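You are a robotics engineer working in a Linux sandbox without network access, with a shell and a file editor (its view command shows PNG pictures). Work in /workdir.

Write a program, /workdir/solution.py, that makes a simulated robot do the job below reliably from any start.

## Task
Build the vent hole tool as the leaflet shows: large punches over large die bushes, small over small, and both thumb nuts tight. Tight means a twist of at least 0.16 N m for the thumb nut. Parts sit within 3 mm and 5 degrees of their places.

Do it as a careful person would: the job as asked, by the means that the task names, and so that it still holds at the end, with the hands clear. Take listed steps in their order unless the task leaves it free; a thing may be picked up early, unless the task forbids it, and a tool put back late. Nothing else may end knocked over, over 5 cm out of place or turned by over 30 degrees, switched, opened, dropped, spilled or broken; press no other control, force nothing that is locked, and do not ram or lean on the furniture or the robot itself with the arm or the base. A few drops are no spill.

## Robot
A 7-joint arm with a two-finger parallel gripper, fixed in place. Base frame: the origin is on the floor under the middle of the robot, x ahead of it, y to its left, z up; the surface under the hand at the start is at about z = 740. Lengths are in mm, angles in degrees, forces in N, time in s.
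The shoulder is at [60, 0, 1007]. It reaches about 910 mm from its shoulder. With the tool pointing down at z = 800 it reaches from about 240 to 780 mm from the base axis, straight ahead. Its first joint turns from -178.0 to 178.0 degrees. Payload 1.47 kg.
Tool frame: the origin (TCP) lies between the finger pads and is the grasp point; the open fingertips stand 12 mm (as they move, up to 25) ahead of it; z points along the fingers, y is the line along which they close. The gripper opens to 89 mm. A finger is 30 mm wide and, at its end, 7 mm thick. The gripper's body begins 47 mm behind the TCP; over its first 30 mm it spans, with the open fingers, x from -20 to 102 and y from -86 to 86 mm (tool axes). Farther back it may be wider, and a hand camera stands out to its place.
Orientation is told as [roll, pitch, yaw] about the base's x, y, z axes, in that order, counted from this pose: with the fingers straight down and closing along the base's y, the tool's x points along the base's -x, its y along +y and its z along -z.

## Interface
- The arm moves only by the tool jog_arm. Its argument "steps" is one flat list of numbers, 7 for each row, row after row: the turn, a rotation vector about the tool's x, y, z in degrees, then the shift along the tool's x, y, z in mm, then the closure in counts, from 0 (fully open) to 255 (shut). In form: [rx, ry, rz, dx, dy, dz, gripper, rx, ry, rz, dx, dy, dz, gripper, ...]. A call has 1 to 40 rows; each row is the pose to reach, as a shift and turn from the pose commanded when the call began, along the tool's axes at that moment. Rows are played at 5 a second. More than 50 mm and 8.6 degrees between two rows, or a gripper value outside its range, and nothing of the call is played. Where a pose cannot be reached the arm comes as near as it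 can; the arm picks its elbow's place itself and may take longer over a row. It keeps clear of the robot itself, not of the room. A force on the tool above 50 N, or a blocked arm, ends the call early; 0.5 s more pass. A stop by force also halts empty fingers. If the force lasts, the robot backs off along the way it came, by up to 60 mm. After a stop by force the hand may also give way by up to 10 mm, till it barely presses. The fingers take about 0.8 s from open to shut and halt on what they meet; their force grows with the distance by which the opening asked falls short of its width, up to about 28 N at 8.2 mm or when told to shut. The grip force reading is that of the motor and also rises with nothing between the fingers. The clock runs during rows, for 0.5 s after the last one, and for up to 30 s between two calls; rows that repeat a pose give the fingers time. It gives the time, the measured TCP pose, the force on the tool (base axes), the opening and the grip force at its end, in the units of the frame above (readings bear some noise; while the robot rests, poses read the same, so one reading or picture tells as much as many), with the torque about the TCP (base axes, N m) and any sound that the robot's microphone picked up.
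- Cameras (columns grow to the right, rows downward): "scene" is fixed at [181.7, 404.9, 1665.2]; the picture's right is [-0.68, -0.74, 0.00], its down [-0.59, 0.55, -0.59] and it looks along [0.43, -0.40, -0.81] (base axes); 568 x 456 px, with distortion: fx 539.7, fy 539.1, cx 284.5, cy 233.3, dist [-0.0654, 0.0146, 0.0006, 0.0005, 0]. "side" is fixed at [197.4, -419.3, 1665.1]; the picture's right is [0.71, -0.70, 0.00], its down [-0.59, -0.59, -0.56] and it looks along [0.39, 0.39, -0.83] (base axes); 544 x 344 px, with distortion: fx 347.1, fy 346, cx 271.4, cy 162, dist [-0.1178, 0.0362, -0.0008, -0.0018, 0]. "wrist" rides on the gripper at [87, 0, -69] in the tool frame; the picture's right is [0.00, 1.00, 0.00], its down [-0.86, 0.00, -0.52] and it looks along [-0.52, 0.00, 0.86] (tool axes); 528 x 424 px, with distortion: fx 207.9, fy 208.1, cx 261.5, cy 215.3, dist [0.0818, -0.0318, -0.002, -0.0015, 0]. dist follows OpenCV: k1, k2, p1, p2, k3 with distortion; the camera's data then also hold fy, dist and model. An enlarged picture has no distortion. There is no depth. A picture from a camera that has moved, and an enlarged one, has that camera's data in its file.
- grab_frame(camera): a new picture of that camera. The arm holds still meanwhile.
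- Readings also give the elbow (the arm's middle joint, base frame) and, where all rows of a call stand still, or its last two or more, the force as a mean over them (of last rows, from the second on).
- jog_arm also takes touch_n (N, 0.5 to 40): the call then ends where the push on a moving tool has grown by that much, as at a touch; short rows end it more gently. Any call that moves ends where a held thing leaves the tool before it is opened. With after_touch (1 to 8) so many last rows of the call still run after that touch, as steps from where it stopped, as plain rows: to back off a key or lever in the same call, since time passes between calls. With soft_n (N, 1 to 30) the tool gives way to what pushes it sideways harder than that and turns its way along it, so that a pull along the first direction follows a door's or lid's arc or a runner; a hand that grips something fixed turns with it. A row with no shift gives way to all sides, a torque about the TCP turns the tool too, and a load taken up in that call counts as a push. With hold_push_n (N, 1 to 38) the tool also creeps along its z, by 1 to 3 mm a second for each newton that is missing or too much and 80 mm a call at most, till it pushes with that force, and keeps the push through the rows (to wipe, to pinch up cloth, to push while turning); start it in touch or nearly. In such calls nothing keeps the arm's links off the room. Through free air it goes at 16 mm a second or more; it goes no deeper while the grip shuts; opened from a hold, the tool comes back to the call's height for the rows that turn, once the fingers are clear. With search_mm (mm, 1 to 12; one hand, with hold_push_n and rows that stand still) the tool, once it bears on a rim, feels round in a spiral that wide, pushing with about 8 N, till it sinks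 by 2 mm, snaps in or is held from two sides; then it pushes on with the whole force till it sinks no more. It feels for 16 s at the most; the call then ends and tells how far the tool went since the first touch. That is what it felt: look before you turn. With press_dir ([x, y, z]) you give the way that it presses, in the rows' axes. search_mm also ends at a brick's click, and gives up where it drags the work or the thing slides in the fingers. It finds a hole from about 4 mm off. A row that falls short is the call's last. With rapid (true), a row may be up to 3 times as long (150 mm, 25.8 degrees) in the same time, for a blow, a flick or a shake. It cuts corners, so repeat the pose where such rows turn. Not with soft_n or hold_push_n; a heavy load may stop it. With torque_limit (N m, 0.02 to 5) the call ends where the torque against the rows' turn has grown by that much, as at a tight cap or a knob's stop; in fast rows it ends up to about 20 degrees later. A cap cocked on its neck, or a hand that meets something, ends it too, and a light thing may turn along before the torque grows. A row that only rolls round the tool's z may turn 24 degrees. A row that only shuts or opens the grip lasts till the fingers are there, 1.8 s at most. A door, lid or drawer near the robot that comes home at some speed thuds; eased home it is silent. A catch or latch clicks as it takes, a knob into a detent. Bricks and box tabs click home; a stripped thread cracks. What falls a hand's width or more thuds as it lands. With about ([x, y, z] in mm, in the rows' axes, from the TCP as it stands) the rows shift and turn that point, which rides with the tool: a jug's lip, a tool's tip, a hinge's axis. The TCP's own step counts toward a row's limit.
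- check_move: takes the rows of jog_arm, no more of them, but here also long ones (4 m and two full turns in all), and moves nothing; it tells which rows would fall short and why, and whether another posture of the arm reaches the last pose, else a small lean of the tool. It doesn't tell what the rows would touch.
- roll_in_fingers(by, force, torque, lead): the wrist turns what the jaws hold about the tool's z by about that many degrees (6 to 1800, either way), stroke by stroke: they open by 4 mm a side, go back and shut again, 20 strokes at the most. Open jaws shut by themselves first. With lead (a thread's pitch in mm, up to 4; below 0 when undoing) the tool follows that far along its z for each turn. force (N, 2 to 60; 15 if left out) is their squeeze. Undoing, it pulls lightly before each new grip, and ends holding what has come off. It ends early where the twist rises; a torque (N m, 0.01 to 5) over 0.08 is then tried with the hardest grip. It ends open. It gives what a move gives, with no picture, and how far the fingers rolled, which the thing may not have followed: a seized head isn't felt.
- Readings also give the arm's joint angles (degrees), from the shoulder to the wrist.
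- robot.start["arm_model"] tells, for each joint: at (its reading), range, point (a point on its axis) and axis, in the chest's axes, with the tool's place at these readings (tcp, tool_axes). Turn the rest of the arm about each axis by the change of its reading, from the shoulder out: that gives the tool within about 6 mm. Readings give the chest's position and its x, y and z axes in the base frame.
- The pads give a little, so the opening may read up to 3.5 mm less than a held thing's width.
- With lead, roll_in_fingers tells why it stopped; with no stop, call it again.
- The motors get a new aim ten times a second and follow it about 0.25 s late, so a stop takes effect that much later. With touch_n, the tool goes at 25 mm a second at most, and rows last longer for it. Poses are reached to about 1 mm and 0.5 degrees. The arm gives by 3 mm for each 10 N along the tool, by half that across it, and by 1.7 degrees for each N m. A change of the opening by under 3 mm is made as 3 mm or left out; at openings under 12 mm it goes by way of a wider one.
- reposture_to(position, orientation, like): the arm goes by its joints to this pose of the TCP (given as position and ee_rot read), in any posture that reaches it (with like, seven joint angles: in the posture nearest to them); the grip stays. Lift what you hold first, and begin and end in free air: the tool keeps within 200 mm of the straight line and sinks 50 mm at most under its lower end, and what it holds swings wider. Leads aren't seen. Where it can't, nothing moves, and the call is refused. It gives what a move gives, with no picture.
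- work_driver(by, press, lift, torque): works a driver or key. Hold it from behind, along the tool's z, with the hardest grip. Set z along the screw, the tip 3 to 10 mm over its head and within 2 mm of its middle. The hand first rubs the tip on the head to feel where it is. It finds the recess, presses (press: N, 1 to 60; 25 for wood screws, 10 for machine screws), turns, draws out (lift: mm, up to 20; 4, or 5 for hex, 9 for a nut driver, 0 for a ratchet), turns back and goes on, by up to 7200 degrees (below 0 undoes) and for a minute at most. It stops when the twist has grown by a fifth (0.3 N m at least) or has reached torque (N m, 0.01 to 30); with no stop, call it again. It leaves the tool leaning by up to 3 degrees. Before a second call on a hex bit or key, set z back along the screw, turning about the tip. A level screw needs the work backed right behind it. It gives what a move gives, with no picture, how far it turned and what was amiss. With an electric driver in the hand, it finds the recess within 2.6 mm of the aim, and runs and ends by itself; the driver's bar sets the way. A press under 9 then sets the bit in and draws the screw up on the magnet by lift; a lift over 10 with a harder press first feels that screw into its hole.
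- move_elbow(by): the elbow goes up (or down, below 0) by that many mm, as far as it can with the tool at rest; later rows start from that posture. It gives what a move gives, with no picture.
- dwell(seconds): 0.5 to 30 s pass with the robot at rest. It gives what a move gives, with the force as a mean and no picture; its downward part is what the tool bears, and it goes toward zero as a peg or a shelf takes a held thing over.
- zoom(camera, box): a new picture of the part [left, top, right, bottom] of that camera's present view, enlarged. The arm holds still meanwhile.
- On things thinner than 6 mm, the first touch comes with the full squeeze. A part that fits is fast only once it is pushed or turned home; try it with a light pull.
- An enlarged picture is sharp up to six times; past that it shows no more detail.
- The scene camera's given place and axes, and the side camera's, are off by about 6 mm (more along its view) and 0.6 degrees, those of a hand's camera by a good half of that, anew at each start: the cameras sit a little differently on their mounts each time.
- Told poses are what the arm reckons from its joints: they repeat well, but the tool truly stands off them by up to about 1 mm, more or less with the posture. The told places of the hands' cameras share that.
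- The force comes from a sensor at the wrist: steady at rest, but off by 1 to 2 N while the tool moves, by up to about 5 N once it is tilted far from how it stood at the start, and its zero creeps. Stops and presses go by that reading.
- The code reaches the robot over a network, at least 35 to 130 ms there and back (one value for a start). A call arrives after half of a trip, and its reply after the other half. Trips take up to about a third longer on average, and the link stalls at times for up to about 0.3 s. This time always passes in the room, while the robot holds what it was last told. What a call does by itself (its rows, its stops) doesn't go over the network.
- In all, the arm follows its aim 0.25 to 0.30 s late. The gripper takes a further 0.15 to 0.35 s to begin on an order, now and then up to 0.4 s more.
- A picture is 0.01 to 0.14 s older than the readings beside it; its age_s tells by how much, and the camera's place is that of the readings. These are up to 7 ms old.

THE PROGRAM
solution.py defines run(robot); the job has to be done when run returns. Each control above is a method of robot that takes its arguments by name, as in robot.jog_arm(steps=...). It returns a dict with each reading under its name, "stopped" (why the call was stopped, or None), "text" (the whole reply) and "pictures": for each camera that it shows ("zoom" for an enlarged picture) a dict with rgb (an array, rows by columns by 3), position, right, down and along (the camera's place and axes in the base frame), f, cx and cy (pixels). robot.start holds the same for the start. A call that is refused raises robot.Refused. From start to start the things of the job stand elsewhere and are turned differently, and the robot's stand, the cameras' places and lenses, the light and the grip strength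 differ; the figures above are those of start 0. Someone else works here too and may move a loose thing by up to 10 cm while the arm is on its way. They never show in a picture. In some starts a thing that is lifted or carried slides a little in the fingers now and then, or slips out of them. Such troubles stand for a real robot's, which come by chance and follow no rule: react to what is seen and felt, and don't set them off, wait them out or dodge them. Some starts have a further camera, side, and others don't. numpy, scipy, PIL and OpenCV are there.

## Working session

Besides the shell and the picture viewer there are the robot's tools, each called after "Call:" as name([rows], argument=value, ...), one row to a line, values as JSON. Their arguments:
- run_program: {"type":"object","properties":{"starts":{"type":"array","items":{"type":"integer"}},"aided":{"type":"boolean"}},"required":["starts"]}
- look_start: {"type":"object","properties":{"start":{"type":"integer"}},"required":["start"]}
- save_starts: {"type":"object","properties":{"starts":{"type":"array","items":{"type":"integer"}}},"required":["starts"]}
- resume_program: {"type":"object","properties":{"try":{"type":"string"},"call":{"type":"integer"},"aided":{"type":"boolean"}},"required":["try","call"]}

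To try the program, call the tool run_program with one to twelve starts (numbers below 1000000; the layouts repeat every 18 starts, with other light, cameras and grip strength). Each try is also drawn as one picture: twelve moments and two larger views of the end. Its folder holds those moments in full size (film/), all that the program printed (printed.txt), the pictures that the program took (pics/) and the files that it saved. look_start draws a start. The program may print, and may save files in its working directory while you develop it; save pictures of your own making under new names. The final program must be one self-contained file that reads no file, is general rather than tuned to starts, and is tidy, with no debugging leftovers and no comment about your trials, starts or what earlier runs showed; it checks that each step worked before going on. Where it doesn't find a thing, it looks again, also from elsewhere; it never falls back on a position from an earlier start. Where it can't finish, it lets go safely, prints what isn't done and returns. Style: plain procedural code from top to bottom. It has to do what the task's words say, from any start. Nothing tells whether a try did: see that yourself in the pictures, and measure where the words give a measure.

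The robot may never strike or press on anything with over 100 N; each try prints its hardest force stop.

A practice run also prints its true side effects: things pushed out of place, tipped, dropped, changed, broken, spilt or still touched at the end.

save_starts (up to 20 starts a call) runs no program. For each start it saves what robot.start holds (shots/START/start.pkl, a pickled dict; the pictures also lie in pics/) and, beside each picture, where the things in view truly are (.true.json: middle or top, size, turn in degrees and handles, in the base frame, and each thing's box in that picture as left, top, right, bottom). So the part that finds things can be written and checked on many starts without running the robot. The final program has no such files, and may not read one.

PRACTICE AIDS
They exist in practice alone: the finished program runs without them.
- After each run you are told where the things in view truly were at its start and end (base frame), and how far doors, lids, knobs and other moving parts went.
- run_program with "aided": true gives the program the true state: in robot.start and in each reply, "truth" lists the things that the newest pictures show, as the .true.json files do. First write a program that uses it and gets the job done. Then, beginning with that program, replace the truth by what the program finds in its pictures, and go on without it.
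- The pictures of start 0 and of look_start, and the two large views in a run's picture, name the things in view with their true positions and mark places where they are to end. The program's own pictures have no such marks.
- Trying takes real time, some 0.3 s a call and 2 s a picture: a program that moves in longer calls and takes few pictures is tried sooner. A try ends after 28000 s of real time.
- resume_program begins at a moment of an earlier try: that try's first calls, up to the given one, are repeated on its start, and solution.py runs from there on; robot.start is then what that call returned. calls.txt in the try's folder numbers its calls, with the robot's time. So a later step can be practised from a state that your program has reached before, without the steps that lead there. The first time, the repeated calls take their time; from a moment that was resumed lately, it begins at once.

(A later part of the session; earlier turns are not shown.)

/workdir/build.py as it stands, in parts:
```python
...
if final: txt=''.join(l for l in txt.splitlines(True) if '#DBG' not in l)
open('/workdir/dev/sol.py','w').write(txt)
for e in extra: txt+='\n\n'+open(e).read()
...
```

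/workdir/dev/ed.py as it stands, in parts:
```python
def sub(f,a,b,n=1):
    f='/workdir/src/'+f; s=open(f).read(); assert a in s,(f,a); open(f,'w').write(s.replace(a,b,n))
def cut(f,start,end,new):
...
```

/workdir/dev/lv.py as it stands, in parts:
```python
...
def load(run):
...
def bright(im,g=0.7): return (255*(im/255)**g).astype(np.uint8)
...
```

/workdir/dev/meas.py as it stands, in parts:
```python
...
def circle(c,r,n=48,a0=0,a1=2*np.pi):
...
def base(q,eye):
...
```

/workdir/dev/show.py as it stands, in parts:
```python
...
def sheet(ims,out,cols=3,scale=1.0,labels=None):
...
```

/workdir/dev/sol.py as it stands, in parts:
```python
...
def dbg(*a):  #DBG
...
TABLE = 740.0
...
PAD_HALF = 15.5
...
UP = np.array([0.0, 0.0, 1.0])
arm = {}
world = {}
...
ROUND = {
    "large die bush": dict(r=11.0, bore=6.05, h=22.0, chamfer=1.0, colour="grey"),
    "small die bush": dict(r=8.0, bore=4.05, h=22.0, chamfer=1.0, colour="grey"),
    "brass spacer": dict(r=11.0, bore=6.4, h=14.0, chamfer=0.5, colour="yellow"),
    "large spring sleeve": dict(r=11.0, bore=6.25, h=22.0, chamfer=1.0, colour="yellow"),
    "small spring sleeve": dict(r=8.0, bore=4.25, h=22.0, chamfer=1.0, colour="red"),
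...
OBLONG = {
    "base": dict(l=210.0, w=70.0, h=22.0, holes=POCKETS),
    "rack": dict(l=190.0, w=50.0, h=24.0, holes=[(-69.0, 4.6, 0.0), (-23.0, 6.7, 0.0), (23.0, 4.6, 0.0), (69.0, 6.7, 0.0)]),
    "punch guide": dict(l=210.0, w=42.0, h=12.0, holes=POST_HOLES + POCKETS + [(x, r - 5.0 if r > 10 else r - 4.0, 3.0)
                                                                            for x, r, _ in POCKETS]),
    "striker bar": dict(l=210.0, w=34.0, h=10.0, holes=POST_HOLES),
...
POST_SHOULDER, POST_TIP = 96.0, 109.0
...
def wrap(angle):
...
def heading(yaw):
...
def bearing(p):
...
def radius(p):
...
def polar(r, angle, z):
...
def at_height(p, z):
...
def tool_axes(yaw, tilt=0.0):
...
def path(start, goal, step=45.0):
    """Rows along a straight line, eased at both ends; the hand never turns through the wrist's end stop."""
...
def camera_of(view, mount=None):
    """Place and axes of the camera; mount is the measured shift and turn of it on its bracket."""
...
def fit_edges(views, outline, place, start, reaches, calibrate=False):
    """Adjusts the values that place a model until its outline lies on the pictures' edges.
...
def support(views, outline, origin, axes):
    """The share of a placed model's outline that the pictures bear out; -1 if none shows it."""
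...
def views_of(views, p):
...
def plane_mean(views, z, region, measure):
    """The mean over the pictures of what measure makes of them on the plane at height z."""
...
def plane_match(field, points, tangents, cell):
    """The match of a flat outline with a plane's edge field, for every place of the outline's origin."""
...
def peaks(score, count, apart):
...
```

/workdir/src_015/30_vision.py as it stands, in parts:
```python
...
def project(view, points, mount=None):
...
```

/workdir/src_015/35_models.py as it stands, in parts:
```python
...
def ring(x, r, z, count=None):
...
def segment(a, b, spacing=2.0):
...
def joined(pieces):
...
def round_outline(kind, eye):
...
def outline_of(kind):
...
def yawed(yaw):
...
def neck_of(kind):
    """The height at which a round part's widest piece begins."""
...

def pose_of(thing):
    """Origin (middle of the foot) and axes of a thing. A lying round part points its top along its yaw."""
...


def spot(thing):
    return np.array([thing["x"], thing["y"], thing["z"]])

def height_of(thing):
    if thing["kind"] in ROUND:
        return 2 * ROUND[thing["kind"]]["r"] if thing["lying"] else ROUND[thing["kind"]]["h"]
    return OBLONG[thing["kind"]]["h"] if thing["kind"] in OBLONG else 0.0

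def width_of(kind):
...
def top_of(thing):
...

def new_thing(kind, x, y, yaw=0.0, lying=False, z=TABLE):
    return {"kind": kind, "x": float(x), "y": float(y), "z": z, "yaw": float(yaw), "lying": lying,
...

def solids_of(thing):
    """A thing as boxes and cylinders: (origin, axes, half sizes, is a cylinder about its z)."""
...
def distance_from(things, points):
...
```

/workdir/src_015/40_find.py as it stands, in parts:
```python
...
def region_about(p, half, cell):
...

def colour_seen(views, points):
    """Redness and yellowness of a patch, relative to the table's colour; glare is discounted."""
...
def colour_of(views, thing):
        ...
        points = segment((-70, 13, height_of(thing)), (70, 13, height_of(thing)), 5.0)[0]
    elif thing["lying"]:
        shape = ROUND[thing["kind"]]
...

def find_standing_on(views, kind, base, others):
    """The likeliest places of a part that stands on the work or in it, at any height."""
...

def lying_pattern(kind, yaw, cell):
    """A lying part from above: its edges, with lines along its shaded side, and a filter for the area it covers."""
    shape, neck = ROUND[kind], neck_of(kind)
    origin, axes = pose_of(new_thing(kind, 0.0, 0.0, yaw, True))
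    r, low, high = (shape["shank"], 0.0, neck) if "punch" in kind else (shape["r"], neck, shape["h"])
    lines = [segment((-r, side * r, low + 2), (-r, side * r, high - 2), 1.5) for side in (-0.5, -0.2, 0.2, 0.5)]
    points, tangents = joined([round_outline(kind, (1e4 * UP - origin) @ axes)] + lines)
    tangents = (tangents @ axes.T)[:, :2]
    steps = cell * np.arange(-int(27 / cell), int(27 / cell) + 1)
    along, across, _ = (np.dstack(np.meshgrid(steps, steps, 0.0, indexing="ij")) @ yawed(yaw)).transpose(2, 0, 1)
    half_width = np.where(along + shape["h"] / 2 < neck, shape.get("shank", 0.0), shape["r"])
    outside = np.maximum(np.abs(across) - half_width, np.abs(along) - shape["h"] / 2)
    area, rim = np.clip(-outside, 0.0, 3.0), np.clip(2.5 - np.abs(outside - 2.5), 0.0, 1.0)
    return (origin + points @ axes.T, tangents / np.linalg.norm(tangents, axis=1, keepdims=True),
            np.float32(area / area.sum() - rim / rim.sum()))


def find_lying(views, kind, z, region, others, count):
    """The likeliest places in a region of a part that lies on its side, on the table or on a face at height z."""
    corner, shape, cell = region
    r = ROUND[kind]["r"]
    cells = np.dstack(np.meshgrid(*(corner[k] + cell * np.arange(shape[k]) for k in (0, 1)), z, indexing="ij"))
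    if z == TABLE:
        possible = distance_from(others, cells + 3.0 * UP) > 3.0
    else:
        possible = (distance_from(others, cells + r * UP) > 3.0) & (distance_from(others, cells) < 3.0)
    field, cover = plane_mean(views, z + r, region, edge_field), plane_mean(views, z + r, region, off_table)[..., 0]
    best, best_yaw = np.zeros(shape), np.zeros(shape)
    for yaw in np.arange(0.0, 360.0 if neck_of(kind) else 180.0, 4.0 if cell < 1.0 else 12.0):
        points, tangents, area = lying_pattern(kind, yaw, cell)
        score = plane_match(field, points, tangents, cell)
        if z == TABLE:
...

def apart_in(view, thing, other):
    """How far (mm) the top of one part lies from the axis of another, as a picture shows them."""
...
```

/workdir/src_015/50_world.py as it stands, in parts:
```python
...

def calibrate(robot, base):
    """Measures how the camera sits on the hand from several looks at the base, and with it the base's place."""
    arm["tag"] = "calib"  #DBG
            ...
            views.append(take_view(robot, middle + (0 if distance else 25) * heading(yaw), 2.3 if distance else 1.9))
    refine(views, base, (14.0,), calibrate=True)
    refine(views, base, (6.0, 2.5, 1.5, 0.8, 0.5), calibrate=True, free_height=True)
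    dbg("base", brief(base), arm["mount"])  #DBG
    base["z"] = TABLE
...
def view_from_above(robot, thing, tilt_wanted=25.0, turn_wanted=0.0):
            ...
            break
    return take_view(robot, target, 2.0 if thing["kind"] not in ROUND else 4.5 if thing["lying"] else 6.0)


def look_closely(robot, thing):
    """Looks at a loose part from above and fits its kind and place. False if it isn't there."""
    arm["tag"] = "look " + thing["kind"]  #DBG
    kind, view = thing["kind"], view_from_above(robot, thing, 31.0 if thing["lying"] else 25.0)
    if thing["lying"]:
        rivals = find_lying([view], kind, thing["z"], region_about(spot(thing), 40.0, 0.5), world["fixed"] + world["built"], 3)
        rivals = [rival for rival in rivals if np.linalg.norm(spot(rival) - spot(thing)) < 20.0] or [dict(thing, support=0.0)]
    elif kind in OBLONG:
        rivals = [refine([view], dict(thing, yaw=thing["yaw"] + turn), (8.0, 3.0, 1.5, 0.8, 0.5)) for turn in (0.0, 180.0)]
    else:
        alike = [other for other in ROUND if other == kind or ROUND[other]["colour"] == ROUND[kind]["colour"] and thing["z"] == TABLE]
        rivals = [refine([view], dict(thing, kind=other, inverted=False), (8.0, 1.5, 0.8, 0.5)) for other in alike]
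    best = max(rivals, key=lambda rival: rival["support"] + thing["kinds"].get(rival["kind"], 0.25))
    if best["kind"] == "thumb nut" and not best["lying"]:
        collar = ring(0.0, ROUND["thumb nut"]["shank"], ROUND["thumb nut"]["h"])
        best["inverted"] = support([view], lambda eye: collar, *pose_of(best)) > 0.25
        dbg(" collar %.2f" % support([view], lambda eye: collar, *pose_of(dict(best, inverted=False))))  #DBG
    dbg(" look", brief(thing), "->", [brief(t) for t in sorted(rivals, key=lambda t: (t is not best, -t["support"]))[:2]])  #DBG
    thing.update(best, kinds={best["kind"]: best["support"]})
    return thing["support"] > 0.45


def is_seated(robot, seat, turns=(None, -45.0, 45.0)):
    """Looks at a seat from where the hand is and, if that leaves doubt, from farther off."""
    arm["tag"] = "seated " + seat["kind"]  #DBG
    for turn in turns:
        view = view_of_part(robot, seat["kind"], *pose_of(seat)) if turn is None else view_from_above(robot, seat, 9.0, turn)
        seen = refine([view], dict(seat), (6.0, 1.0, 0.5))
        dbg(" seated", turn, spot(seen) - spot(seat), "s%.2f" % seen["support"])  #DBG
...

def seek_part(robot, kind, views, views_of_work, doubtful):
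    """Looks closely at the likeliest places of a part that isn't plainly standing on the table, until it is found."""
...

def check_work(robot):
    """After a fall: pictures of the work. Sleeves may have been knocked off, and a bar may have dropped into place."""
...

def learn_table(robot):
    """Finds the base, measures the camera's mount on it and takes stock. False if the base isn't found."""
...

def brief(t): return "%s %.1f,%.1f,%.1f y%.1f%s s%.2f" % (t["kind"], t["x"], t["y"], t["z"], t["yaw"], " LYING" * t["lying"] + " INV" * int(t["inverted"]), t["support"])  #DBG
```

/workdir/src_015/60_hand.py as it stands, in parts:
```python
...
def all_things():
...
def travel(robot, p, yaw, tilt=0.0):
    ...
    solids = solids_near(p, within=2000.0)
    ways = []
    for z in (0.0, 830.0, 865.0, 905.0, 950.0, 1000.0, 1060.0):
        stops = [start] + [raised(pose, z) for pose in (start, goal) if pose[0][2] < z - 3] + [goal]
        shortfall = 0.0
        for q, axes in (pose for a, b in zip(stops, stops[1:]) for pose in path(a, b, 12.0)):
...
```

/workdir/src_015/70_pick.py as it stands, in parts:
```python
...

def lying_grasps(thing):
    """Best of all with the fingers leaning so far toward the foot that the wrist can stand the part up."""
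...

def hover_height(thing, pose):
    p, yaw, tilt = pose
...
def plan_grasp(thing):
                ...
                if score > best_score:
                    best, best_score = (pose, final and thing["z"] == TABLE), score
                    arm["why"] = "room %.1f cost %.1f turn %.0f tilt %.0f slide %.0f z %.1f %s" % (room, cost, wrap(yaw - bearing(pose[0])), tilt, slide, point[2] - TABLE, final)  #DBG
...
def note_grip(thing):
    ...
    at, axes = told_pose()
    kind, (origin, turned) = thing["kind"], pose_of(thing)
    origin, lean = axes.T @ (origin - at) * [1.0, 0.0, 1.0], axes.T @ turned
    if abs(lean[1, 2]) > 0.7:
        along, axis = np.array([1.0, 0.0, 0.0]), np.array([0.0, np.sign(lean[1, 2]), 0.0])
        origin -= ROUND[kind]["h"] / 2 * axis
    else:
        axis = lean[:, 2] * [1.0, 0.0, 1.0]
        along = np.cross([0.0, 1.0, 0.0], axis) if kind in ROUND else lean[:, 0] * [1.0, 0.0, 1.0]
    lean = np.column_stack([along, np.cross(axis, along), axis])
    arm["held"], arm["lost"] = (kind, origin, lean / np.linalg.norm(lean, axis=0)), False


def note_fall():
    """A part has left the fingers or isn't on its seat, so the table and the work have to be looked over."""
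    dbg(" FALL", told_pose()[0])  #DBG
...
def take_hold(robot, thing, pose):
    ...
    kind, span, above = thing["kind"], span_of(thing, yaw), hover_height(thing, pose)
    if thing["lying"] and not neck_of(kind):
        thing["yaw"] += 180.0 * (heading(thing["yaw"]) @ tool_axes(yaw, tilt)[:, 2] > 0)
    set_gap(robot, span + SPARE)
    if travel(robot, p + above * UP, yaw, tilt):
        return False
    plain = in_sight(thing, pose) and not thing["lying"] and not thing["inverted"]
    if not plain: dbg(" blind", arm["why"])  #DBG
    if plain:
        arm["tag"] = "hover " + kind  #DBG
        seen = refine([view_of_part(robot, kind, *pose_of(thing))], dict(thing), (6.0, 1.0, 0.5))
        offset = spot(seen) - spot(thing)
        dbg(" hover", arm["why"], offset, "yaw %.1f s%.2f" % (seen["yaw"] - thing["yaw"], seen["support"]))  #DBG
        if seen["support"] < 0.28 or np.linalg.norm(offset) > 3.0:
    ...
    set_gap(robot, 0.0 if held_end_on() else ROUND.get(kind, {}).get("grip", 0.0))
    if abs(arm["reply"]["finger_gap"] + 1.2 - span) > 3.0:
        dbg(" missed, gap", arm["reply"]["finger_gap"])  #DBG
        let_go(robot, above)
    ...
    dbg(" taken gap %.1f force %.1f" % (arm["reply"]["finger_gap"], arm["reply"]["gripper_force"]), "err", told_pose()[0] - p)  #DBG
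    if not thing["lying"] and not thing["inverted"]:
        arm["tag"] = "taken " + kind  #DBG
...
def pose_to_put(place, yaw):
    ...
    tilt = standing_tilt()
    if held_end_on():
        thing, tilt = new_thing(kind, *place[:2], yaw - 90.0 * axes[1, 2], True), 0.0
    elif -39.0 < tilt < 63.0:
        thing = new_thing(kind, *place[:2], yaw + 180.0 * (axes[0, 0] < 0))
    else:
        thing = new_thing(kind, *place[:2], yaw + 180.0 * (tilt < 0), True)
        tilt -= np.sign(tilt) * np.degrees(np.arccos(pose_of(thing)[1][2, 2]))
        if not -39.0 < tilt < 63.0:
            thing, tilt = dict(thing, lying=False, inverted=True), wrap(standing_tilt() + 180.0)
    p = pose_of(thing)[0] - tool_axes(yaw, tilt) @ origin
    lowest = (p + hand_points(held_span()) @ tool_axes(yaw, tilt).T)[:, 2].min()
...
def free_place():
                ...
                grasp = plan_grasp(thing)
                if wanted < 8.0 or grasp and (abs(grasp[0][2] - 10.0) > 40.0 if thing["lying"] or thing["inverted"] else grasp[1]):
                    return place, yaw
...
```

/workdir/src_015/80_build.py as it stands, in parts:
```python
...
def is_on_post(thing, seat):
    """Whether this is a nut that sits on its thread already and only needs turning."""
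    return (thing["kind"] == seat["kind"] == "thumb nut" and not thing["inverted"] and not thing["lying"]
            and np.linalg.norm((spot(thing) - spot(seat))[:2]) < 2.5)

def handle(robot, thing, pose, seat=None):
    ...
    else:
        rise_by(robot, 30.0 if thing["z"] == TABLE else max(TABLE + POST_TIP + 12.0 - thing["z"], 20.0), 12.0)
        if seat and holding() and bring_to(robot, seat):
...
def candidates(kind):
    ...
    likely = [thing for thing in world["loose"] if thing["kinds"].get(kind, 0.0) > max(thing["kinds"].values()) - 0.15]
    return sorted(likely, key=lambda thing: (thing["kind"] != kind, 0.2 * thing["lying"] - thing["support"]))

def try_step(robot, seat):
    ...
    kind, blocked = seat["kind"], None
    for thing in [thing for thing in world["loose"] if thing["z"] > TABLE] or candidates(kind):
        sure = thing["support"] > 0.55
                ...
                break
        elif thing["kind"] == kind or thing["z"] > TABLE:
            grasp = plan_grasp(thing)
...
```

```bash
cd /workdir/dev; cat > /tmp/e4.py <<'EOF'
import sys; sys.path.insert(0,'/workdir/dev')
from ed import *
F='35_models.py'
cut(F,'def pose_of(thing):','def spot(thing):','''def lying_pitch(kind):
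    """How far from upright a round part is when it lies on its side; a punch rests on its head and its point."""
    return np.degrees(np.arctan2(neck_of(kind), ROUND[kind]["r"] - ROUND[kind]["shank"])) if "punch" in kind else 90.0


def middle_height(kind, pitch):
    """How far the middle of a round part is above its lowest point."""
    r, h = ROUND[kind]["r"], ROUND[kind]["h"]
    rims = ((0.0, ROUND[kind].get("shank", r)), (neck_of(kind), r), (h, r))
    return max(size * np.sin(np.radians(pitch)) + (h / 2 - at) * np.cos(np.radians(pitch)) for at, size in rims)


def new_thing(kind, x, y, yaw=0.0, pitch=0.0, z=TABLE):
    """A thing whose middle is over (x, y) and whose lowest point is at z. Its top leans toward yaw by pitch."""
    return {"kind": kind, "x": float(x), "y": float(y), "z": z, "yaw": float(yaw), "pitch": float(pitch),
            "support": 0.0, "kinds": {kind: 1.0}}


def part_about(kind, middle, axis):
    """The round part with this middle and axis. Close to a natural rest, it is taken to be in it."""
    axis = axis if neck_of(kind) or axis[2] > 0 else -axis
    pitch = np.degrees(np.arccos(np.clip(axis[2], -1.0, 1.0)))
    rests = [rest for rest in (0.0, lying_pitch(kind), 180.0) if abs(pitch - rest) < 7.0]
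    pitch = rests[0] if rests else pitch
    z = middle[2] - middle_height(kind, pitch)
    return new_thing(kind, *middle[:2], np.degrees(np.arctan2(axis[1], axis[0])), pitch, TABLE if rests and abs(z - TABLE) < 2.5 else z)


def pose_of(thing):
    """Origin (middle of the foot) and axes of a thing."""
    if thing["pitch"] == 0.0:
        return spot(thing), yawed(thing["yaw"])
    axes = yawed(thing["yaw"]) @ cv2.Rodrigues(np.radians([0.0, thing["pitch"], 0.0]))[0]
    return middle_of(thing) - ROUND[thing["kind"]]["h"] / 2 * axes[:, 2], axes


''')
sub(F,'''def height_of(thing):
    if thing["kind"] in ROUND:
        return 2 * ROUND[thing["kind"]]["r"] if thing["lying"] else ROUND[thing["kind"]]["h"]
''','''def middle_of(thing):
    return spot(thing) + middle_height(thing["kind"], thing["pitch"]) * UP


def height_of(thing):
    if thing["kind"] in ROUND:
        return middle_height(thing["kind"], thing["pitch"]) + middle_height(thing["kind"], 180.0 - thing["pitch"])
''')
s=open('/workdir/src/'+F).read()
i=s.index('def new_thing(kind, x, y, yaw=0.0, lying'); j=s.index('def solids_of(')
s=s[:i]+'''def is_lying(thing):
    return 0.0 < thing["pitch"] < 180.0


def is_stray(thing):
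    """Whether a loose part rests on or against something else, not plainly on the table."""
    return thing["z"] != TABLE


def outline_in_place(thing):
    """The outline of a thing, less what the work hides of it."""
    whole, (origin, axes) = outline_of(thing["kind"]), pose_of(thing)
    others = [other for other in world["fixed"] + world["built"] if distance_from([other], spot(thing)) < 100.0
              and (other["kind"] != thing["kind"] or np.linalg.norm(spot(other) - spot(thing)) > 3.0)]

    def outline(eye):
        points, tangents = whole(eye)
        sight = (eye - points) / np.linalg.norm(eye - points, axis=1, keepdims=True)
        rays = points[:, None] + np.arange(2.0, 110.0, 3.0)[:, None] * sight[:, None]
        shown = distance_from(others, origin + rays @ axes.T).min(1) > -0.3
        return (points[shown], tangents[shown]) if shown.mean() > 0.3 else (points, tangents)

    return outline if thing["z"] > TABLE + 5.0 else whole


def refine(views, thing, reaches, calibrate=False):
    """Fits a thing's place to the pictures and notes how well they bear it out."""
    names = ["x", "y"] + ["yaw"] * (thing["kind"] not in ROUND) + ["z"] * calibrate
    values = fit_edges(views, outline_in_place(thing), lambda v: pose_of({**thing, **dict(zip(names, v))}),
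                       [thing[name] for name in names], reaches, calibrate)
    thing.update(zip(names, values))
    thing["support"] = support(views, outline_in_place(thing), *pose_of(thing))
    return thing


def refine_freely(views, thing, reaches):
    """The round part with its height and its lean fitted as well, which takes pictures from several sides."""
    kind, middle, axes = thing["kind"], middle_of(thing), pose_of(thing)[1]

    def place(values):
        turned = axes @ cv2.Rodrigues(np.radians([3.0 * values[3], 3.0 * values[4], 0.0]))[0]
        return middle + values[:3] - ROUND[kind]["h"] / 2 * turned[:, 2], turned

    values = fit_edges(views, outline_in_place(thing), place, np.zeros(5), reaches)
    fitted = part_about(kind, middle + values[:3], place(values)[1][:, 2])
    return dict(fitted, support=support(views, outline_in_place(fitted), *place(values)))


'''+s[j:]
open('/workdir/src/'+F,'w').write(s)

F='40_find.py'
sub(F,'elif thing["lying"]:','elif 30.0 < thing["pitch"] < 150.0:')
cut(F,'def find_standing_on(','def lying_pattern(','''def outline_from_above(thing, lines=()):
    """A round part's edges, and any further lines on it, as they show from high above its middle."""
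    origin, axes = pose_of(thing)
    points, tangents = joined([round_outline(thing["kind"], (1e4 * UP - origin) @ axes), *lines])
    tangents = (tangents @ axes.T)[:, :2]
    return origin + points @ axes.T, tangents / np.linalg.norm(tangents, axis=1, keepdims=True)


def find_anyhow(views, kind, centre, others):
    """The likeliest place near a point of a part that may rest at any height and lean any way, or None.

    The first picture looks straight down and gives the guesses; the others bear them out.
    """
    corner, shape, cell = region = region_about(centre, 135.0, 1.0)
    attitudes = [new_thing(kind, 0.0, 0.0, yaw, pitch) for pitch in np.arange(0.0, 181.0 if neck_of(kind) else 91.0, 18.0)
                 for yaw in np.linspace(0.0, 360.0, 1 + int(ROUND[kind]["h"] * np.sin(np.radians(pitch))), endpoint=False)]
    patterns, guesses = [outline_from_above(attitude) for attitude in attitudes], []
    for z in TABLE + np.array([10.0, 32.0, 55.0, 80.0, 105.0]):
        cells = cells_of(region, z)
        field = plane_mean(views[:1], z, region, edge_field)
        scores = np.array([plane_match(field, *pattern, cell) for pattern in patterns])
        possible = (z < TABLE + 20.0) | (distance_from(others, cells - 12.0 * UP) < 20.0)
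        for i, j, _ in peaks(scores.max(0) * possible, 12, 6):
            sight = Rotation.align_vectors([camera_of(views[0])[0] - cells[i, j]], [UP])[0]
            guesses.append(part_about(kind, cells[i, j], sight.apply(pose_of(attitudes[scores[:, i, j].argmax()])[1][:, 2])))
    found = []
    for guess in guesses:
        if colour_of(views[:1], guess) == ROUND[kind]["colour"]:
            thing = refine_freely(views, refine_freely(views, guess, (9.0, 2.0)), (2.0, 1.2, 0.7))
            origin, axes = pose_of(thing)
            rims = origin + np.vstack([ring(0.0, ROUND[kind]["r"], z)[0] for z in (neck_of(kind), ROUND[kind]["h"])]) @ axes.T
            if distance_from(others, rims[rims[:, 2] > rims[:, 2].max() - 3.0]).mean() > 2.5 and thing["z"] > TABLE - 3.0:
                found.append(thing)
    found.sort(key=lambda thing: -thing["support"])
    dbg("anyhow", len(guesses), [brief(t) for t in found[:4]])  #DBG
    return found[0] if found and found[0]["support"] > 0.4 else None


''')
cut(F,'def lying_pattern(','def apart_in(','''def lying_pattern(kind, yaw, cell):
    """A lying part from above: its edges, with lines along its shaded side, and a filter for the area it covers."""
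    shape, neck = ROUND[kind], neck_of(kind)
    r, low, high = (shape["shank"], 0.0, neck) if "punch" in kind else (shape["r"], neck, shape["h"])
    lines = [segment((-r, side * r, low + 2), (-r, side * r, high - 2), 1.5) for side in (-0.5, -0.2, 0.2, 0.5)]
    steps = cell * np.arange(-int(27 / cell), int(27 / cell) + 1)
    along, across, _ = (np.dstack(np.meshgrid(steps, steps, 0.0, indexing="ij")) @ yawed(yaw)).transpose(2, 0, 1)
    half_width = np.where(along + shape["h"] / 2 < neck, shape.get("shank", 0.0), shape["r"])
    outside = np.maximum(np.abs(across) - half_width, np.abs(along) - shape["h"] / 2)
    area, rim = np.clip(-outside, 0.0, 3.0), np.clip(2.5 - np.abs(outside - 2.5), 0.0, 1.0)
    return (*outline_from_above(new_thing(kind, 0.0, 0.0, yaw, lying_pitch(kind)), lines),
            np.float32(area / area.sum() - rim / rim.sum()))


def find_lying(views, kind, region, others, count):
    """The likeliest places in a region of a part that lies on its side on the table."""
    _, shape, cell = region
    cells, z = cells_of(region, TABLE + 3.0), TABLE + ROUND[kind]["r"]
    field, cover = plane_mean(views, z, region, edge_field), plane_mean(views, z, region, off_table)[..., 0]
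    best, best_yaw = np.zeros(shape), np.zeros(shape)
    for yaw in np.arange(0.0, 360.0 if neck_of(kind) else 180.0, 4.0 if cell < 1.0 else 12.0):
        points, tangents, area = lying_pattern(kind, yaw, cell)
        score = 0.5 * plane_match(field, points, tangents, cell) + 0.5 * cv2.filter2D(cover, -1, area)
        best_yaw[score > best], best = yaw, np.maximum(best, score)
    found = [dict(new_thing(kind, *cells[i, j, :2], best_yaw[i, j], lying_pitch(kind)), support=value)
             for i, j, value in peaks(best * (distance_from(others, cells) > 3.0), count, int(15 / cell))]
    return [thing for thing in found if thing["support"] > 0.25 and 250.0 < radius(spot(thing)) < 920.0
            and colour_of(views, thing) == ROUND[kind]["colour"]]


''')
sub(F,'def colour_seen(','''def cells_of(region, z):
    corner, shape, cell = region
    return np.dstack(np.meshgrid(*(corner[k] + cell * np.arange(shape[k]) for k in (0, 1)), z, indexing="ij"))


def colour_seen(''')
sub(F,'corner, shape, cell = region = region_about(centre, 135.0, 1.0)','_, _, cell = region = region_about(centre, 135.0, 1.0)')

F='50_world.py'
sub(F,'''def calibrate(robot, base):
    """Measures how the camera sits on the hand from several looks at the base, and with it the base's place."""''','''def calibrate(robot, base, far_views):
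    """Measures how the camera sits on the hand from several looks at the base, and with it the base's place.

    The survey's pictures, taken far apart, tell a turn of the camera from a turn of the base.
    """''')
sub(F,'''    refine(views, base, (14.0,), calibrate=True)
    refine(views, base, (6.0, 2.5, 1.5, 0.8, 0.5), calibrate=True, free_height=True)
''','''    refine(views, base, (14.0, 6.0, 2.5), calibrate=True)
    views += [view for view in far_views if any(views_of([view], top_of(base) + x * heading(along)) for x in (-50.0, 50.0))]
    refine(views, base, (6.0, 3.0, 1.5, 1.5, 0.8, 0.5), calibrate=True)
''')
sub(F,'calibrate(robot, base):\n                world','calibrate(robot, base, views):\n                world')
sub(F,'4.5 if thing["lying"] else 6.0','4.5 if is_lying(thing) else 6.0')
cut(F,'def look_closely(','def is_seated(','''def look_closely(robot, thing):
    """Looks at a loose part from above and fits its kind and place. False if it isn't there."""
    arm["tag"] = "look " + thing["kind"]  #DBG
    kind, view = thing["kind"], view_from_above(robot, thing, 31.0 if is_lying(thing) else 25.0)
    if is_stray(thing):
        views = [view] + [view_from_above(robot, thing, 9.0, turn) for turn in (-67.5, 67.5)]
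        rivals = [refine_freely(views, refine_freely(views, thing, (6.0, 2.0)), (1.5, 0.8, 0.5))]
    elif is_lying(thing):
        rivals = find_lying([view], kind, region_about(spot(thing), 40.0, 0.5), world["fixed"], 3)
        rivals = [rival for rival in rivals if np.linalg.norm(spot(rival) - spot(thing)) < 20.0] or [dict(thing, support=0.0)]
    elif kind in OBLONG:
        rivals = [refine([view], dict(thing, yaw=thing["yaw"] + turn), (8.0, 3.0, 1.5, 0.8, 0.5)) for turn in (0.0, 180.0)]
    elif thing["pitch"] and kind != "thumb nut":
        rivals = [refine([view], dict(thing), (12.0, 1.5, 0.8, 0.5))]
    else:
        alike = [other for other in ROUND if ROUND[other]["colour"] == ROUND[kind]["colour"]]
        rivals = [refine([view], dict(thing, kind=other, pitch=0.0), (12.0, 1.5, 0.8, 0.5)) for other in alike]
    best = max(rivals, key=lambda rival: rival["support"] + thing["kinds"].get(rival["kind"], 0.25))
    if best["kind"] == "thumb nut" and not best["pitch"] and not is_stray(best):
        collar = ring(0.0, ROUND["thumb nut"]["shank"], ROUND["thumb nut"]["h"])
        dbg(" collar %.2f" % support([view], lambda eye: collar, *pose_of(best)))  #DBG
        best["pitch"] = 180.0 * (support([view], lambda eye: collar, *pose_of(best)) > 0.25)
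    dbg(" look", brief(thing), "->", [brief(t) for t in sorted(rivals, key=lambda t: (t is not best, -t["support"]))[:2]])  #DBG
    thing.update(best, kinds={best["kind"]: best["support"]})
    return thing["support"] > 0.45


''')
cut(F,'def seek_part(','def learn_table(','''def note_found(thing):
    """Notes a part among the loose ones, unless it has dropped right onto a seat of its own."""
    seats = [seat for seat in world["seats"] if seat["kind"] == thing["kind"] != "thumb nut" and seat not in world["built"]
             and not thing["pitch"] and np.linalg.norm(spot(seat) - spot(thing)) < 2.2]
    world["built" if seats else "loose"].append(seats[0] if seats else thing)


def seek_on_table(robot, kind, views, doubtful):
    """Looks closely at the likeliest places of a part that isn't plainly standing on the table, until it is found."""
    places = [dict(thing) for thing in doubtful if kind in thing["kinds"]] + find_lying(views, kind, whole_table(1.5), all_things(), 12)

    def promise(thing):
        in_vain = sum(np.linalg.norm(spot(thing) - place) < 10.0 for place in world["empty"])
        far = min([np.linalg.norm((spot(thing) - place)[:2]) for place in world["falls"]] or [0.0])
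        return thing["support"] + 0.1 * (not thing["pitch"]) - 0.15 * in_vain - 0.0004 * far

    dbg("seek", kind, [brief(t)[len(t["kind"]):] for t in sorted(places, key=promise)[::-1][:4]])  #DBG
    for thing in sorted(places, key=promise)[::-1][:5]:
        if is_short(kind) and distance_from(all_things(), spot(thing) + 2 * UP) > 3.0:
            if look_closely(robot, thing):
                note_found(thing)
            else:
                world["empty"].append(spot(thing))


def seek_near(robot, centre):
    """Looks from three sides at the things near a point, for missing parts that rest on or against them."""
    arm["tag"] = "near"  #DBG
    area = new_thing("base", *centre[:2])
    views = [view_from_above(robot, area, tilt, turn) for tilt, turn in ((33.0, 0.0), (9.0, -67.5), (9.0, 67.5))]
    for kind in filter(is_short, ROUND):
        thing = find_anyhow(views, kind, centre, all_things())
        if thing and look_closely(robot, thing):
            note_found(thing)


def check_work(robot):
    """After a fall, sleeves may have been knocked off the work, and a bar may have dropped into place."""
    for seat in world["seats"]:
        covered = distance_from(world["built"], top_of(seat) + 3.0 * UP) < 0
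        if "sleeve" in seat["kind"] and seat in world["built"] and not covered and not is_seated(robot, seat, (-45.0, 45.0)):
            world["built"].remove(seat)
        if seat["kind"] in OBLONG and is_short(seat["kind"]) and is_seated(robot, seat, (-45.0, 45.0)):
            world["built"].append(seat)


def take_stock(robot, views):
    """Finds the rack, the leaflet and all loose parts in the pictures of a survey, and looks for those that it misses."""
    world["fixed"], world["loose"] = [world["base"]], []
    for kind in ("rack", "punch guide", "striker bar"):
        thing = is_short(kind) and find_oblong(views, kind, whole_table(3.0), all_things())
        world["fixed" if kind == "rack" else "loose"] += [thing] if thing else []
    world["leaflet"] = world["leaflet"] or find_leaflet(views, all_things())
    world["fixed"] += [world["leaflet"]] if world["leaflet"] else []
    standing = find_standing(views, all_things())
    world["loose"] += [thing for thing in standing if thing["support"] > 0.55]
    doubtful = [thing for thing in standing if thing["support"] <= 0.55]
    if world["falls"]:
        check_work(robot)
    for kind in filter(is_short, ROUND):
        seek_on_table(robot, kind, views, doubtful)
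    for centre in places_to_search():
        if any(is_short(kind) for kind in ROUND):
            seek_near(robot, centre)
    world["loose"] += [thing for thing in doubtful if distance_from(all_things(), spot(thing) + 2 * UP) > 8.0]
    world["known"] = True
    dbg("stock", [brief(t) for t in world["fixed"] + world["loose"]])  #DBG


''')
sub(F,'def check_work(','''def places_to_search():
    """Where a missing part may be: where one fell last, on the work, or on one of the other large things."""
    places = world["falls"][-1:]
    for thing in all_things():
        if thing["kind"] in OBLONG and all(np.linalg.norm((spot(thing) - place)[:2]) > 30.0 for place in places):
            places.append(spot(thing))
    return places


def check_work(''')
cut(F,'def brief(t)',None,'''def brief(t): return "%s %.1f,%.1f,%.1f y%.1f%s s%.2f" % (t["kind"], t["x"], t["y"], t["z"], t["yaw"], " P%.0f" % t["pitch"] if t["pitch"] else "", t["support"])  #DBG
''')

F='70_pick.py'
cut(F,'def lying_grasps(thing):','def hover_height(','''def righting_grasps(thing):
    """With the fingers leaning so far that the wrist can stand a lying part up, or lay an upturned one on its side."""
    kind, middle = thing["kind"], spot(thing)
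    r, h, neck = ROUND[kind]["r"], ROUND[kind]["h"], neck_of(kind)
    if not is_lying(thing):
        for turn in np.arange(-157.5, 158.0, 7.5):
            yield 0.006 * abs(turn), False, middle + 1.7 * UP, bearing(middle) + turn, 55.0, -PAD_HALF
        return
    for top in (thing["yaw"],) if neck else (thing["yaw"], thing["yaw"] + 180.0):
        for tilt, yaw in ((55.0, top + 180.0), (-34.0, top)):
            corner = h / 2 - (10.0 if neck else 8.0) + (r - 1.7) / np.tan(np.radians(abs(tilt)))
            yield 1.0 * (tilt < 0), False, middle + corner * heading(top) + 1.7 * UP, yaw, tilt, -np.sign(tilt) * PAD_HALF


def shifting_grasps(thing):
    """Any hold on the widest piece of a part that isn't upright, best across it, to move it to a better place."""
    kind = thing["kind"]
    head = middle_of(thing) + neck_of(kind) / 2 * pose_of(thing)[1][:, 2]
    for turn in np.arange(0.0, 360.0, 22.5):
        yaw = thing["yaw"] + turn
        spare = span_of(thing, yaw) - min(width_of(kind), ROUND[kind]["h"] if turn % 180.0 == 90.0 else np.inf)
        centre = head if spare < 3.0 and turn % 180.0 != 90.0 else middle_of(thing)
        for tilt, slide in ((0, 0), (0, -8), (0, 8), (0, -13), (0, 13), (15, -10), (-15, 10), (30, -14), (45, -15)):
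            for z in {max(centre[2] - deep, TABLE + lowest_edge(tilt, slide)) for deep in (9.0, 6.0, 3.0, 1.0)}:
                yield (6.0 + 0.05 * abs(tilt) + 0.1 * abs(slide) + 0.3 * spare + 0.3 * max(z - centre[2] + 7.0, 0.0),
                       False, at_height(centre, z), yaw, tilt, slide)


def grasps_of(thing):
    if not thing["pitch"]:
        return bar_grasps(thing) if thing["kind"] in OBLONG else standing_grasps(thing)
    return [*shifting_grasps(thing), *(() if is_stray(thing) else righting_grasps(thing))]


def span_of(thing, yaw):
    """How wide a thing is between fingers that come with this yaw."""
    along = abs(pose_of(thing)[1][:, 2] @ heading(yaw + 90.0))
    return round(ROUND.get(thing["kind"], {"h": 0.0})["h"] * along + width_of(thing["kind"]) * np.sqrt(max(1.0 - along ** 2, 0.0)))


''')
sub(F,'final and thing["z"] == TABLE','final and not is_stray(thing)')
sub(F,'''    kind, (origin, turned) = thing["kind"], pose_of(thing)
    origin, lean = axes.T @ (origin - at) * [1.0, 0.0, 1.0], axes.T @ turned
    if abs(lean[1, 2]) > 0.7:
        along, axis = np.array([1.0, 0.0, 0.0]), np.array([0.0, np.sign(lean[1, 2]), 0.0])
        origin -= ROUND[kind]["h"] / 2 * axis
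    else:
        axis = lean[:, 2] * [1.0, 0.0, 1.0]
        along = np.cross([0.0, 1.0, 0.0], axis) if kind in ROUND else lean[:, 0] * [1.0, 0.0, 1.0]
    lean = np.column_stack([along, np.cross(axis, along), axis])
    arm["held"], arm["lost"] = (kind, origin, lean / np.linalg.norm(lean, axis=0)), False
''','''    kind, (origin, turned) = thing["kind"], pose_of(thing)
    half = solids_of(thing)[0][2][2]
    middle, (along, _, axis) = axes.T @ (origin + half * turned[:, 2] - at) * [1.0, 0.0, 1.0], turned.T @ axes
    if kind in OBLONG:
        along, axis = along * [1.0, 0.0, 1.0], axis * [1.0, 0.0, 1.0]
    elif abs(axis[1]) > 0.7:
        along, axis = np.array([1.0, 0.0, 0.0]), axis * [0.0, 1.0, 0.0]
    else:
        axis = axis * [1.0, 0.0, 1.0] * (1.0 if neck_of(kind) or axis[2] < 0 else -1.0)
        along = np.cross([0.0, 1.0, 0.0], axis)
    lean = np.column_stack([along, np.cross(axis, along), axis])
    lean /= np.linalg.norm(lean, axis=0)
    arm["held"], arm["lost"] = (kind, middle - half * lean[:, 2], lean), False
''')
sub(F,'''    if thing["lying"] and not neck_of(kind):
        thing["yaw"] += 180.0 * (heading(thing["yaw"]) @ tool_axes(yaw, tilt)[:, 2] > 0)
''','')
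sub(F,'''    plain = in_sight(thing, pose) and not thing["lying"] and not thing["inverted"]
    if not plain: dbg(" blind", arm["why"])  #DBG
    if plain:
''','''    dbg(" grasp", arm["why"])  #DBG
    if in_sight(thing, pose) and not thing["pitch"]:
''')
sub(F,'dbg(" hover", arm["why"], offset','dbg(" hover", offset')
sub(F,'''    if abs(arm["reply"]["finger_gap"] + 1.2 - span) > 3.0:
''','''    least = span if span == width_of(kind) else min(width_of(kind), ROUND[kind]["h"])
    if not least - 3.0 < arm["reply"]["finger_gap"] + 1.2 < span + 3.0:
''')
sub(F,'if not thing["lying"] and not thing["inverted"]:','if not thing["pitch"]:')
cut(F,'    if held_end_on():\n        thing, tilt','    p = pose_of(thing)[0] - tool','''    if held_end_on():
        thing, tilt = new_thing(kind, *place[:2], yaw - 90.0 * axes[1, 2], lying_pitch(kind)), 0.0
    elif -39.0 < tilt < 63.0:
        thing = new_thing(kind, *place[:2], yaw + 180.0 * (axes[0, 0] < 0))
    else:
        pitch = lying_pitch(kind) if -39.0 < tilt - np.sign(tilt) * lying_pitch(kind) < 63.0 else 180.0
        thing, tilt = new_thing(kind, *place[:2], yaw + 180.0 * (tilt < 0), pitch), tilt - np.sign(tilt) * pitch
''')
sub(F,'if thing["lying"] or thing["inverted"] else','if thing["pitch"] else')

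F='80_build.py'
sub(F,'''    return (thing["kind"] == seat["kind"] == "thumb nut" and not thing["inverted"] and not thing["lying"]
            and np.linalg.norm((spot(thing) - spot(seat))[:2]) < 2.5)''','''    return (thing["kind"] == seat["kind"] == "thumb nut" and not thing["pitch"]
            and np.linalg.norm((spot(thing) - spot(seat))[:2]) < 2.5)''')
sub(F,'0.2 * thing["lying"]','0.2 * bool(thing["pitch"])')
sub(F,'30.0 if thing["z"] == TABLE else max(TABLE + POST_TIP + 12.0 - thing["z"], 20.0)','max(TABLE + POST_TIP + 12.0 - thing["z"], 20.0) if is_stray(thing) else 30.0')
sub(F,'[thing for thing in world["loose"] if thing["z"] > TABLE] or','list(filter(is_stray, world["loose"])) or')
sub(F,'or thing["z"] > TABLE:','or is_stray(thing):')

F='60_hand.py'
sub(F,'''        stops = [start] + [raised(pose, z) for pose in (start, goal) if pose[0][2] < z - 3] + [goal]
''','''        stops = [start] + [raised(start, z)] * int(start[0][2] < z - 3)
        if abs(bearing(p) - bearing(start[0])) > 60.0:
            angle = (bearing(p) + bearing(start[0])) / 2
            stops.append(raised((polar(500.0, angle, (start[0][2] + p[2]) / 2), angle + turn, (start[2] + tilt) / 2), z))
        stops += [raised(goal, z)] * int(p[2] < z - 3) + [goal]
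''')
sub(F,'''    ways = []
    for z in (0.0''','''    turn, ways = (wrap(start[1] - bearing(start[0])) + wrap(yaw - bearing(p))) / 2, []
    for z in (0.0''')
EOF
python3 /tmp/e4.py; cd ..; python3 build.py dev/wrap.py dev/inject.py; cat > dev/t15.py <<'EOF'
# find_anyhow on logged work views
import sol,sys,glob; from sol import *
from lv import load
sol.dbg=lambda *a:print('   ',*a)
def state_before(run,t):
    best=None
    for f in sorted(glob.glob(f'../runs/{run}/state*.pkl')):
        a,w=pickle.load(open(f,'rb'))
        if a['reply']['time']<=t: best=(a,w)
    a,w=best; arm.update(a); world.update(w)
    for th in all_things()+world['seats']:
        if 'pitch' not in th: th['pitch']=lying_pitch(th['kind']) if th['lying'] else 180.0*th['inverted']
if __name__=='__main__':
  for run in sys.argv[1:]:
    L=[l for l in load(run) if l['tag']=='work']
    for k in range(0,min(len(L),int(12)),3):
        V=[L[k+1],L[k],L[k+2]]; state_before(run,V[0]['time'])
        if run.endswith('t9') and V[0]['time']>700: world['built']=[s for s in world['built'] if not(s['kind']=='large spring sleeve' and s['y']>240)]
        for kind in filter(is_short,ROUND):
            t=time.time(); print(run,V[0]['time'],kind); find_anyhow(V,kind,spot(world['base']),all_things()); print('      %.1fs'%(time.time()-t))
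EOF
cd dev; python3 t15.py 015_start17 015_start19 015_start9 015_start21 | cut -c1-250
```

```text
015_start17 183.5 large die bush
    anyhow 60 ['large die bush 559.4,83.4,750.4 y-178.8 P42 s0.81', 'large die bush 557.9,83.0,749.5 y175.4 P21 s0.49', 'large die bush 557.5,83.0,749.6 y174.0 P19 s0.48', 'large die bush 565.8,48.8,746.1 y150.2 P25 s0.42']
      10.9s
015_start17 253.7 large die bush
    anyhow 60 ['large die bush 559.3,83.3,750.7 y-178.9 P41 s0.81', 'large die bush 557.6,83.0,750.1 y175.3 P19 s0.47', 'large die bush 556.8,82.8,750.3 y169.8 P16 s0.46', 'large die bush 544.6,81.3,752.4 y13.9 P46 s0.39']
      10.6s
015_start17 438.5 large die bush
    anyhow 60 ['large die bush 559.3,84.1,750.6 y-178.9 P45 s0.80', 'large die bush 608.7,138.2,737.2 y-64.9 P37 s0.42', 'large die bush 644.3,114.2,751.1 y-55.8 P78 s0.41', 'large die bush 566.3,50.1,747.6 y166.3 P25 s0.40']
      11.2s
015_start17 599.2 large die bush
    anyhow 60 ['large die bush 559.5,83.9,750.5 y-179.2 P45 s0.81', 'large die bush 559.2,83.7,750.0 y178.1 P33 s0.55', 'large die bush 556.6,83.4,749.5 y171.9 P17 s0.42', 'large die bush 557.5,55.8,745.7 y-82.0 P39 s0.40']
      11.1s
015_start19 132.3 small die bush
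    anyhow 60 ['small die bush 557.0,-37.2,757.3 y-136.4 P62 s0.60', 'small die bush 634.4,8.7,740.0 y137.4 P90 s0.53', 'small die bush 557.7,-36.5,758.6 y-138.4 P90 s0.52', 'small die bush 672.3,-48.2,743.7 y166.0 P21 s0.51']
      10.0s
015_start19 220.1 small die bush
    anyhow 60 ['small die bush 677.0,-49.7,739.0 y140.1 P27 s0.53', 'small die bush 672.6,-48.6,743.9 y161.4 P24 s0.50', 'small die bush 672.9,-48.8,744.0 y161.5 P27 s0.49', 'small die bush 673.7,-46.1,743.5 y-159.7 P31 s0.46']
      10.4s
015_start19 302.9 small die bush
    anyhow 60 ['small die bush 676.1,-48.9,739.7 y148.1 P23 s0.53', 'small die bush 671.1,-47.3,741.7 y3.0 P9 s0.48', 'small die bush 671.9,-48.6,744.2 y166.1 P21 s0.47', 'small die bush 672.4,-48.0,744.0 y178.3 P23 s0.46']
      10.8s
015_start9 281.0 brass spacer
    anyhow 60 ['brass spacer 560.5,283.4,762.3 y-84.8 s0.81']
      5.1s
015_start9 611.7 large punch
    anyhow 60 ['large punch 565.6,249.9,768.8 y-167.7 P20 s0.66', 'large punch 561.2,180.7,785.2 y118.5 P10 s0.51', 'large punch 556.9,182.7,785.4 y9.8 P14 s0.47', 'large punch 557.9,149.5,782.5 y79.8 P14 s0.36']
      22.9s
015_start9 706.5 large spring sleeve
    anyhow 60 ['large spring sleeve 570.1,250.6,784.3 y-0.9 P55 s0.81', 'large spring sleeve 571.2,253.2,775.7 y-3.2 P53 s0.44', 'large spring sleeve 565.1,245.9,794.6 y108.4 P65 s0.29', 'large spring sleeve 568.6,250.7,781.8 y-77.2 P90 s0.27']
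      7.0s
015_start9 706.5 large punch
    anyhow 60 ['large punch 556.7,183.1,785.2 y5.4 P15 s0.45', 'large punch 560.2,180.9,786.3 y78.8 P10 s0.44', 'large punch 567.0,183.0,785.8 y175.9 P27 s0.35', 'large punch 552.3,173.9,784.4 y52.0 P41 s0.35']
      22.3s
015_start9 780.4 large spring sleeve
    anyhow 60 ['large spring sleeve 569.9,250.5,784.9 y-1.9 P56 s0.79', 'large spring sleeve 571.2,253.3,775.6 y-2.4 P53 s0.44', 'large spring sleeve 571.8,251.3,782.6 y97.1 P90 s0.33', 'large spring sleeve 565.4,245.5,795.9 y106.1 P62 s0.31']
      6.8s
015_start21 114.3 small die bush
    anyhow 60 ['small die bush 559.9,-36.2,761.7 y-110.2 s0.85', 'small die bush 559.9,-36.2,761.7 y-104.2 s0.85', 'small die bush 559.2,-34.9,761.0 y-63.2 P8 s0.84', 'small die bush 558.5,-35.8,760.9 y-18.2 P8 s0.81']
      10.3s
015_start21 201.4 small die bush
    anyhow 60 ['small die bush 623.6,-130.6,744.4 y122.2 P48 s0.73', 'small die bush 560.7,-51.6,754.2 y-89.8 P54 s0.71', 'small die bush 561.0,-51.5,759.8 y84.1 P90 s0.30', 'small die bush 557.7,-121.4,798.5 y130.2 P81 s0.27']
      9.6s
015_start21 344.4 small die bush
    anyhow 60 ['small die bush 622.7,-129.8,746.9 y119.5 P50 s0.72', 'small die bush 486.7,-47.2,751.4 y165.9 P72 s0.46', 'small die bush 554.9,-84.4,760.2 y-151.5 P90 s0.22', 'small die bush 554.1,-83.1,792.3 y109.5 P74 s0.22']
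      10.0s
015_start21 495.9 small die bush
    anyhow 60 ['small die bush 623.0,-130.1,746.3 y120.4 P50 s0.72', 'small die bush 487.1,-47.6,748.9 y165.3 P56 s0.25', 'small die bush 455.3,22.0,741.6 y-2.7 P27 s0.25', 'small die bush 558.7,-50.0,789.9 y91.5 P49 s0.25']
      9.8s
```

```bash
cd /workdir/dev; cat > t16.py <<'EOF'
from t15 import *
from lv import bright; from show import sheet
ims=[]
for run,t,th in (('015_start21',344.4,[new_thing('small die bush',622.7,-129.8,119.5,50,746.9),new_thing('small die bush',486.7,-47.2,165.9,72,751.4)]),('015_start9',611.7,[new_thing('large punch',565.6,249.9,-167.7,20,768.8)])):
    L=[l for l in load(run) if l['tag']=='work' and abs(l['time']-t)<5]; state_before(run,t)
    print([brief(x) for x in all_things() if np.linalg.norm(spot(x)-spot(th[0]))<60])
    for v in L:
        im=cv2.resize(bright(v['rgb']),None,fx=1.5,fy=1.5)
        for x in th:
            o,A=pose_of(x); pts,_=outline_in_place(x)((camera_of(v)[0]-o)@A)
            for u in project(v,o+pts@A.T): cv2.circle(im,tuple(np.int32(np.round((u+0.5)*1.5-0.5))),1,(0,255,0),-1)
        ims.append(im)
sheet(ims,'/workdir/pics/a.png',3,0.7,['']*len(ims))
EOF
python3 t16.py
```

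```text
['large spring sleeve 602.3,-182.4,740.0 y0.0 s0.93', 'small spring sleeve 620.1,-125.3,740.0 y0.0 s0.93']
['base 560.2,199.7,740.0 y89.7 s0.65', 'small die bush 560.3,215.7,750.0 y89.7 s0.00', 'large die bush 560.4,249.7,750.0 y89.7 s0.00', 'brass spacer 560.6,283.7,762.0 y89.7 s0.00', 'punch guide 560.2,199.7,776.0 y89.7 s0.00', 'small spring sleeve 560.3,215.7,785.0 y89.7 s0.00', 'large spring sleeve 560.4,249.7,785.0 y89.7 s0.00', 'small punch 560.3,215.7,776.0 y89.7 s0.00']
```

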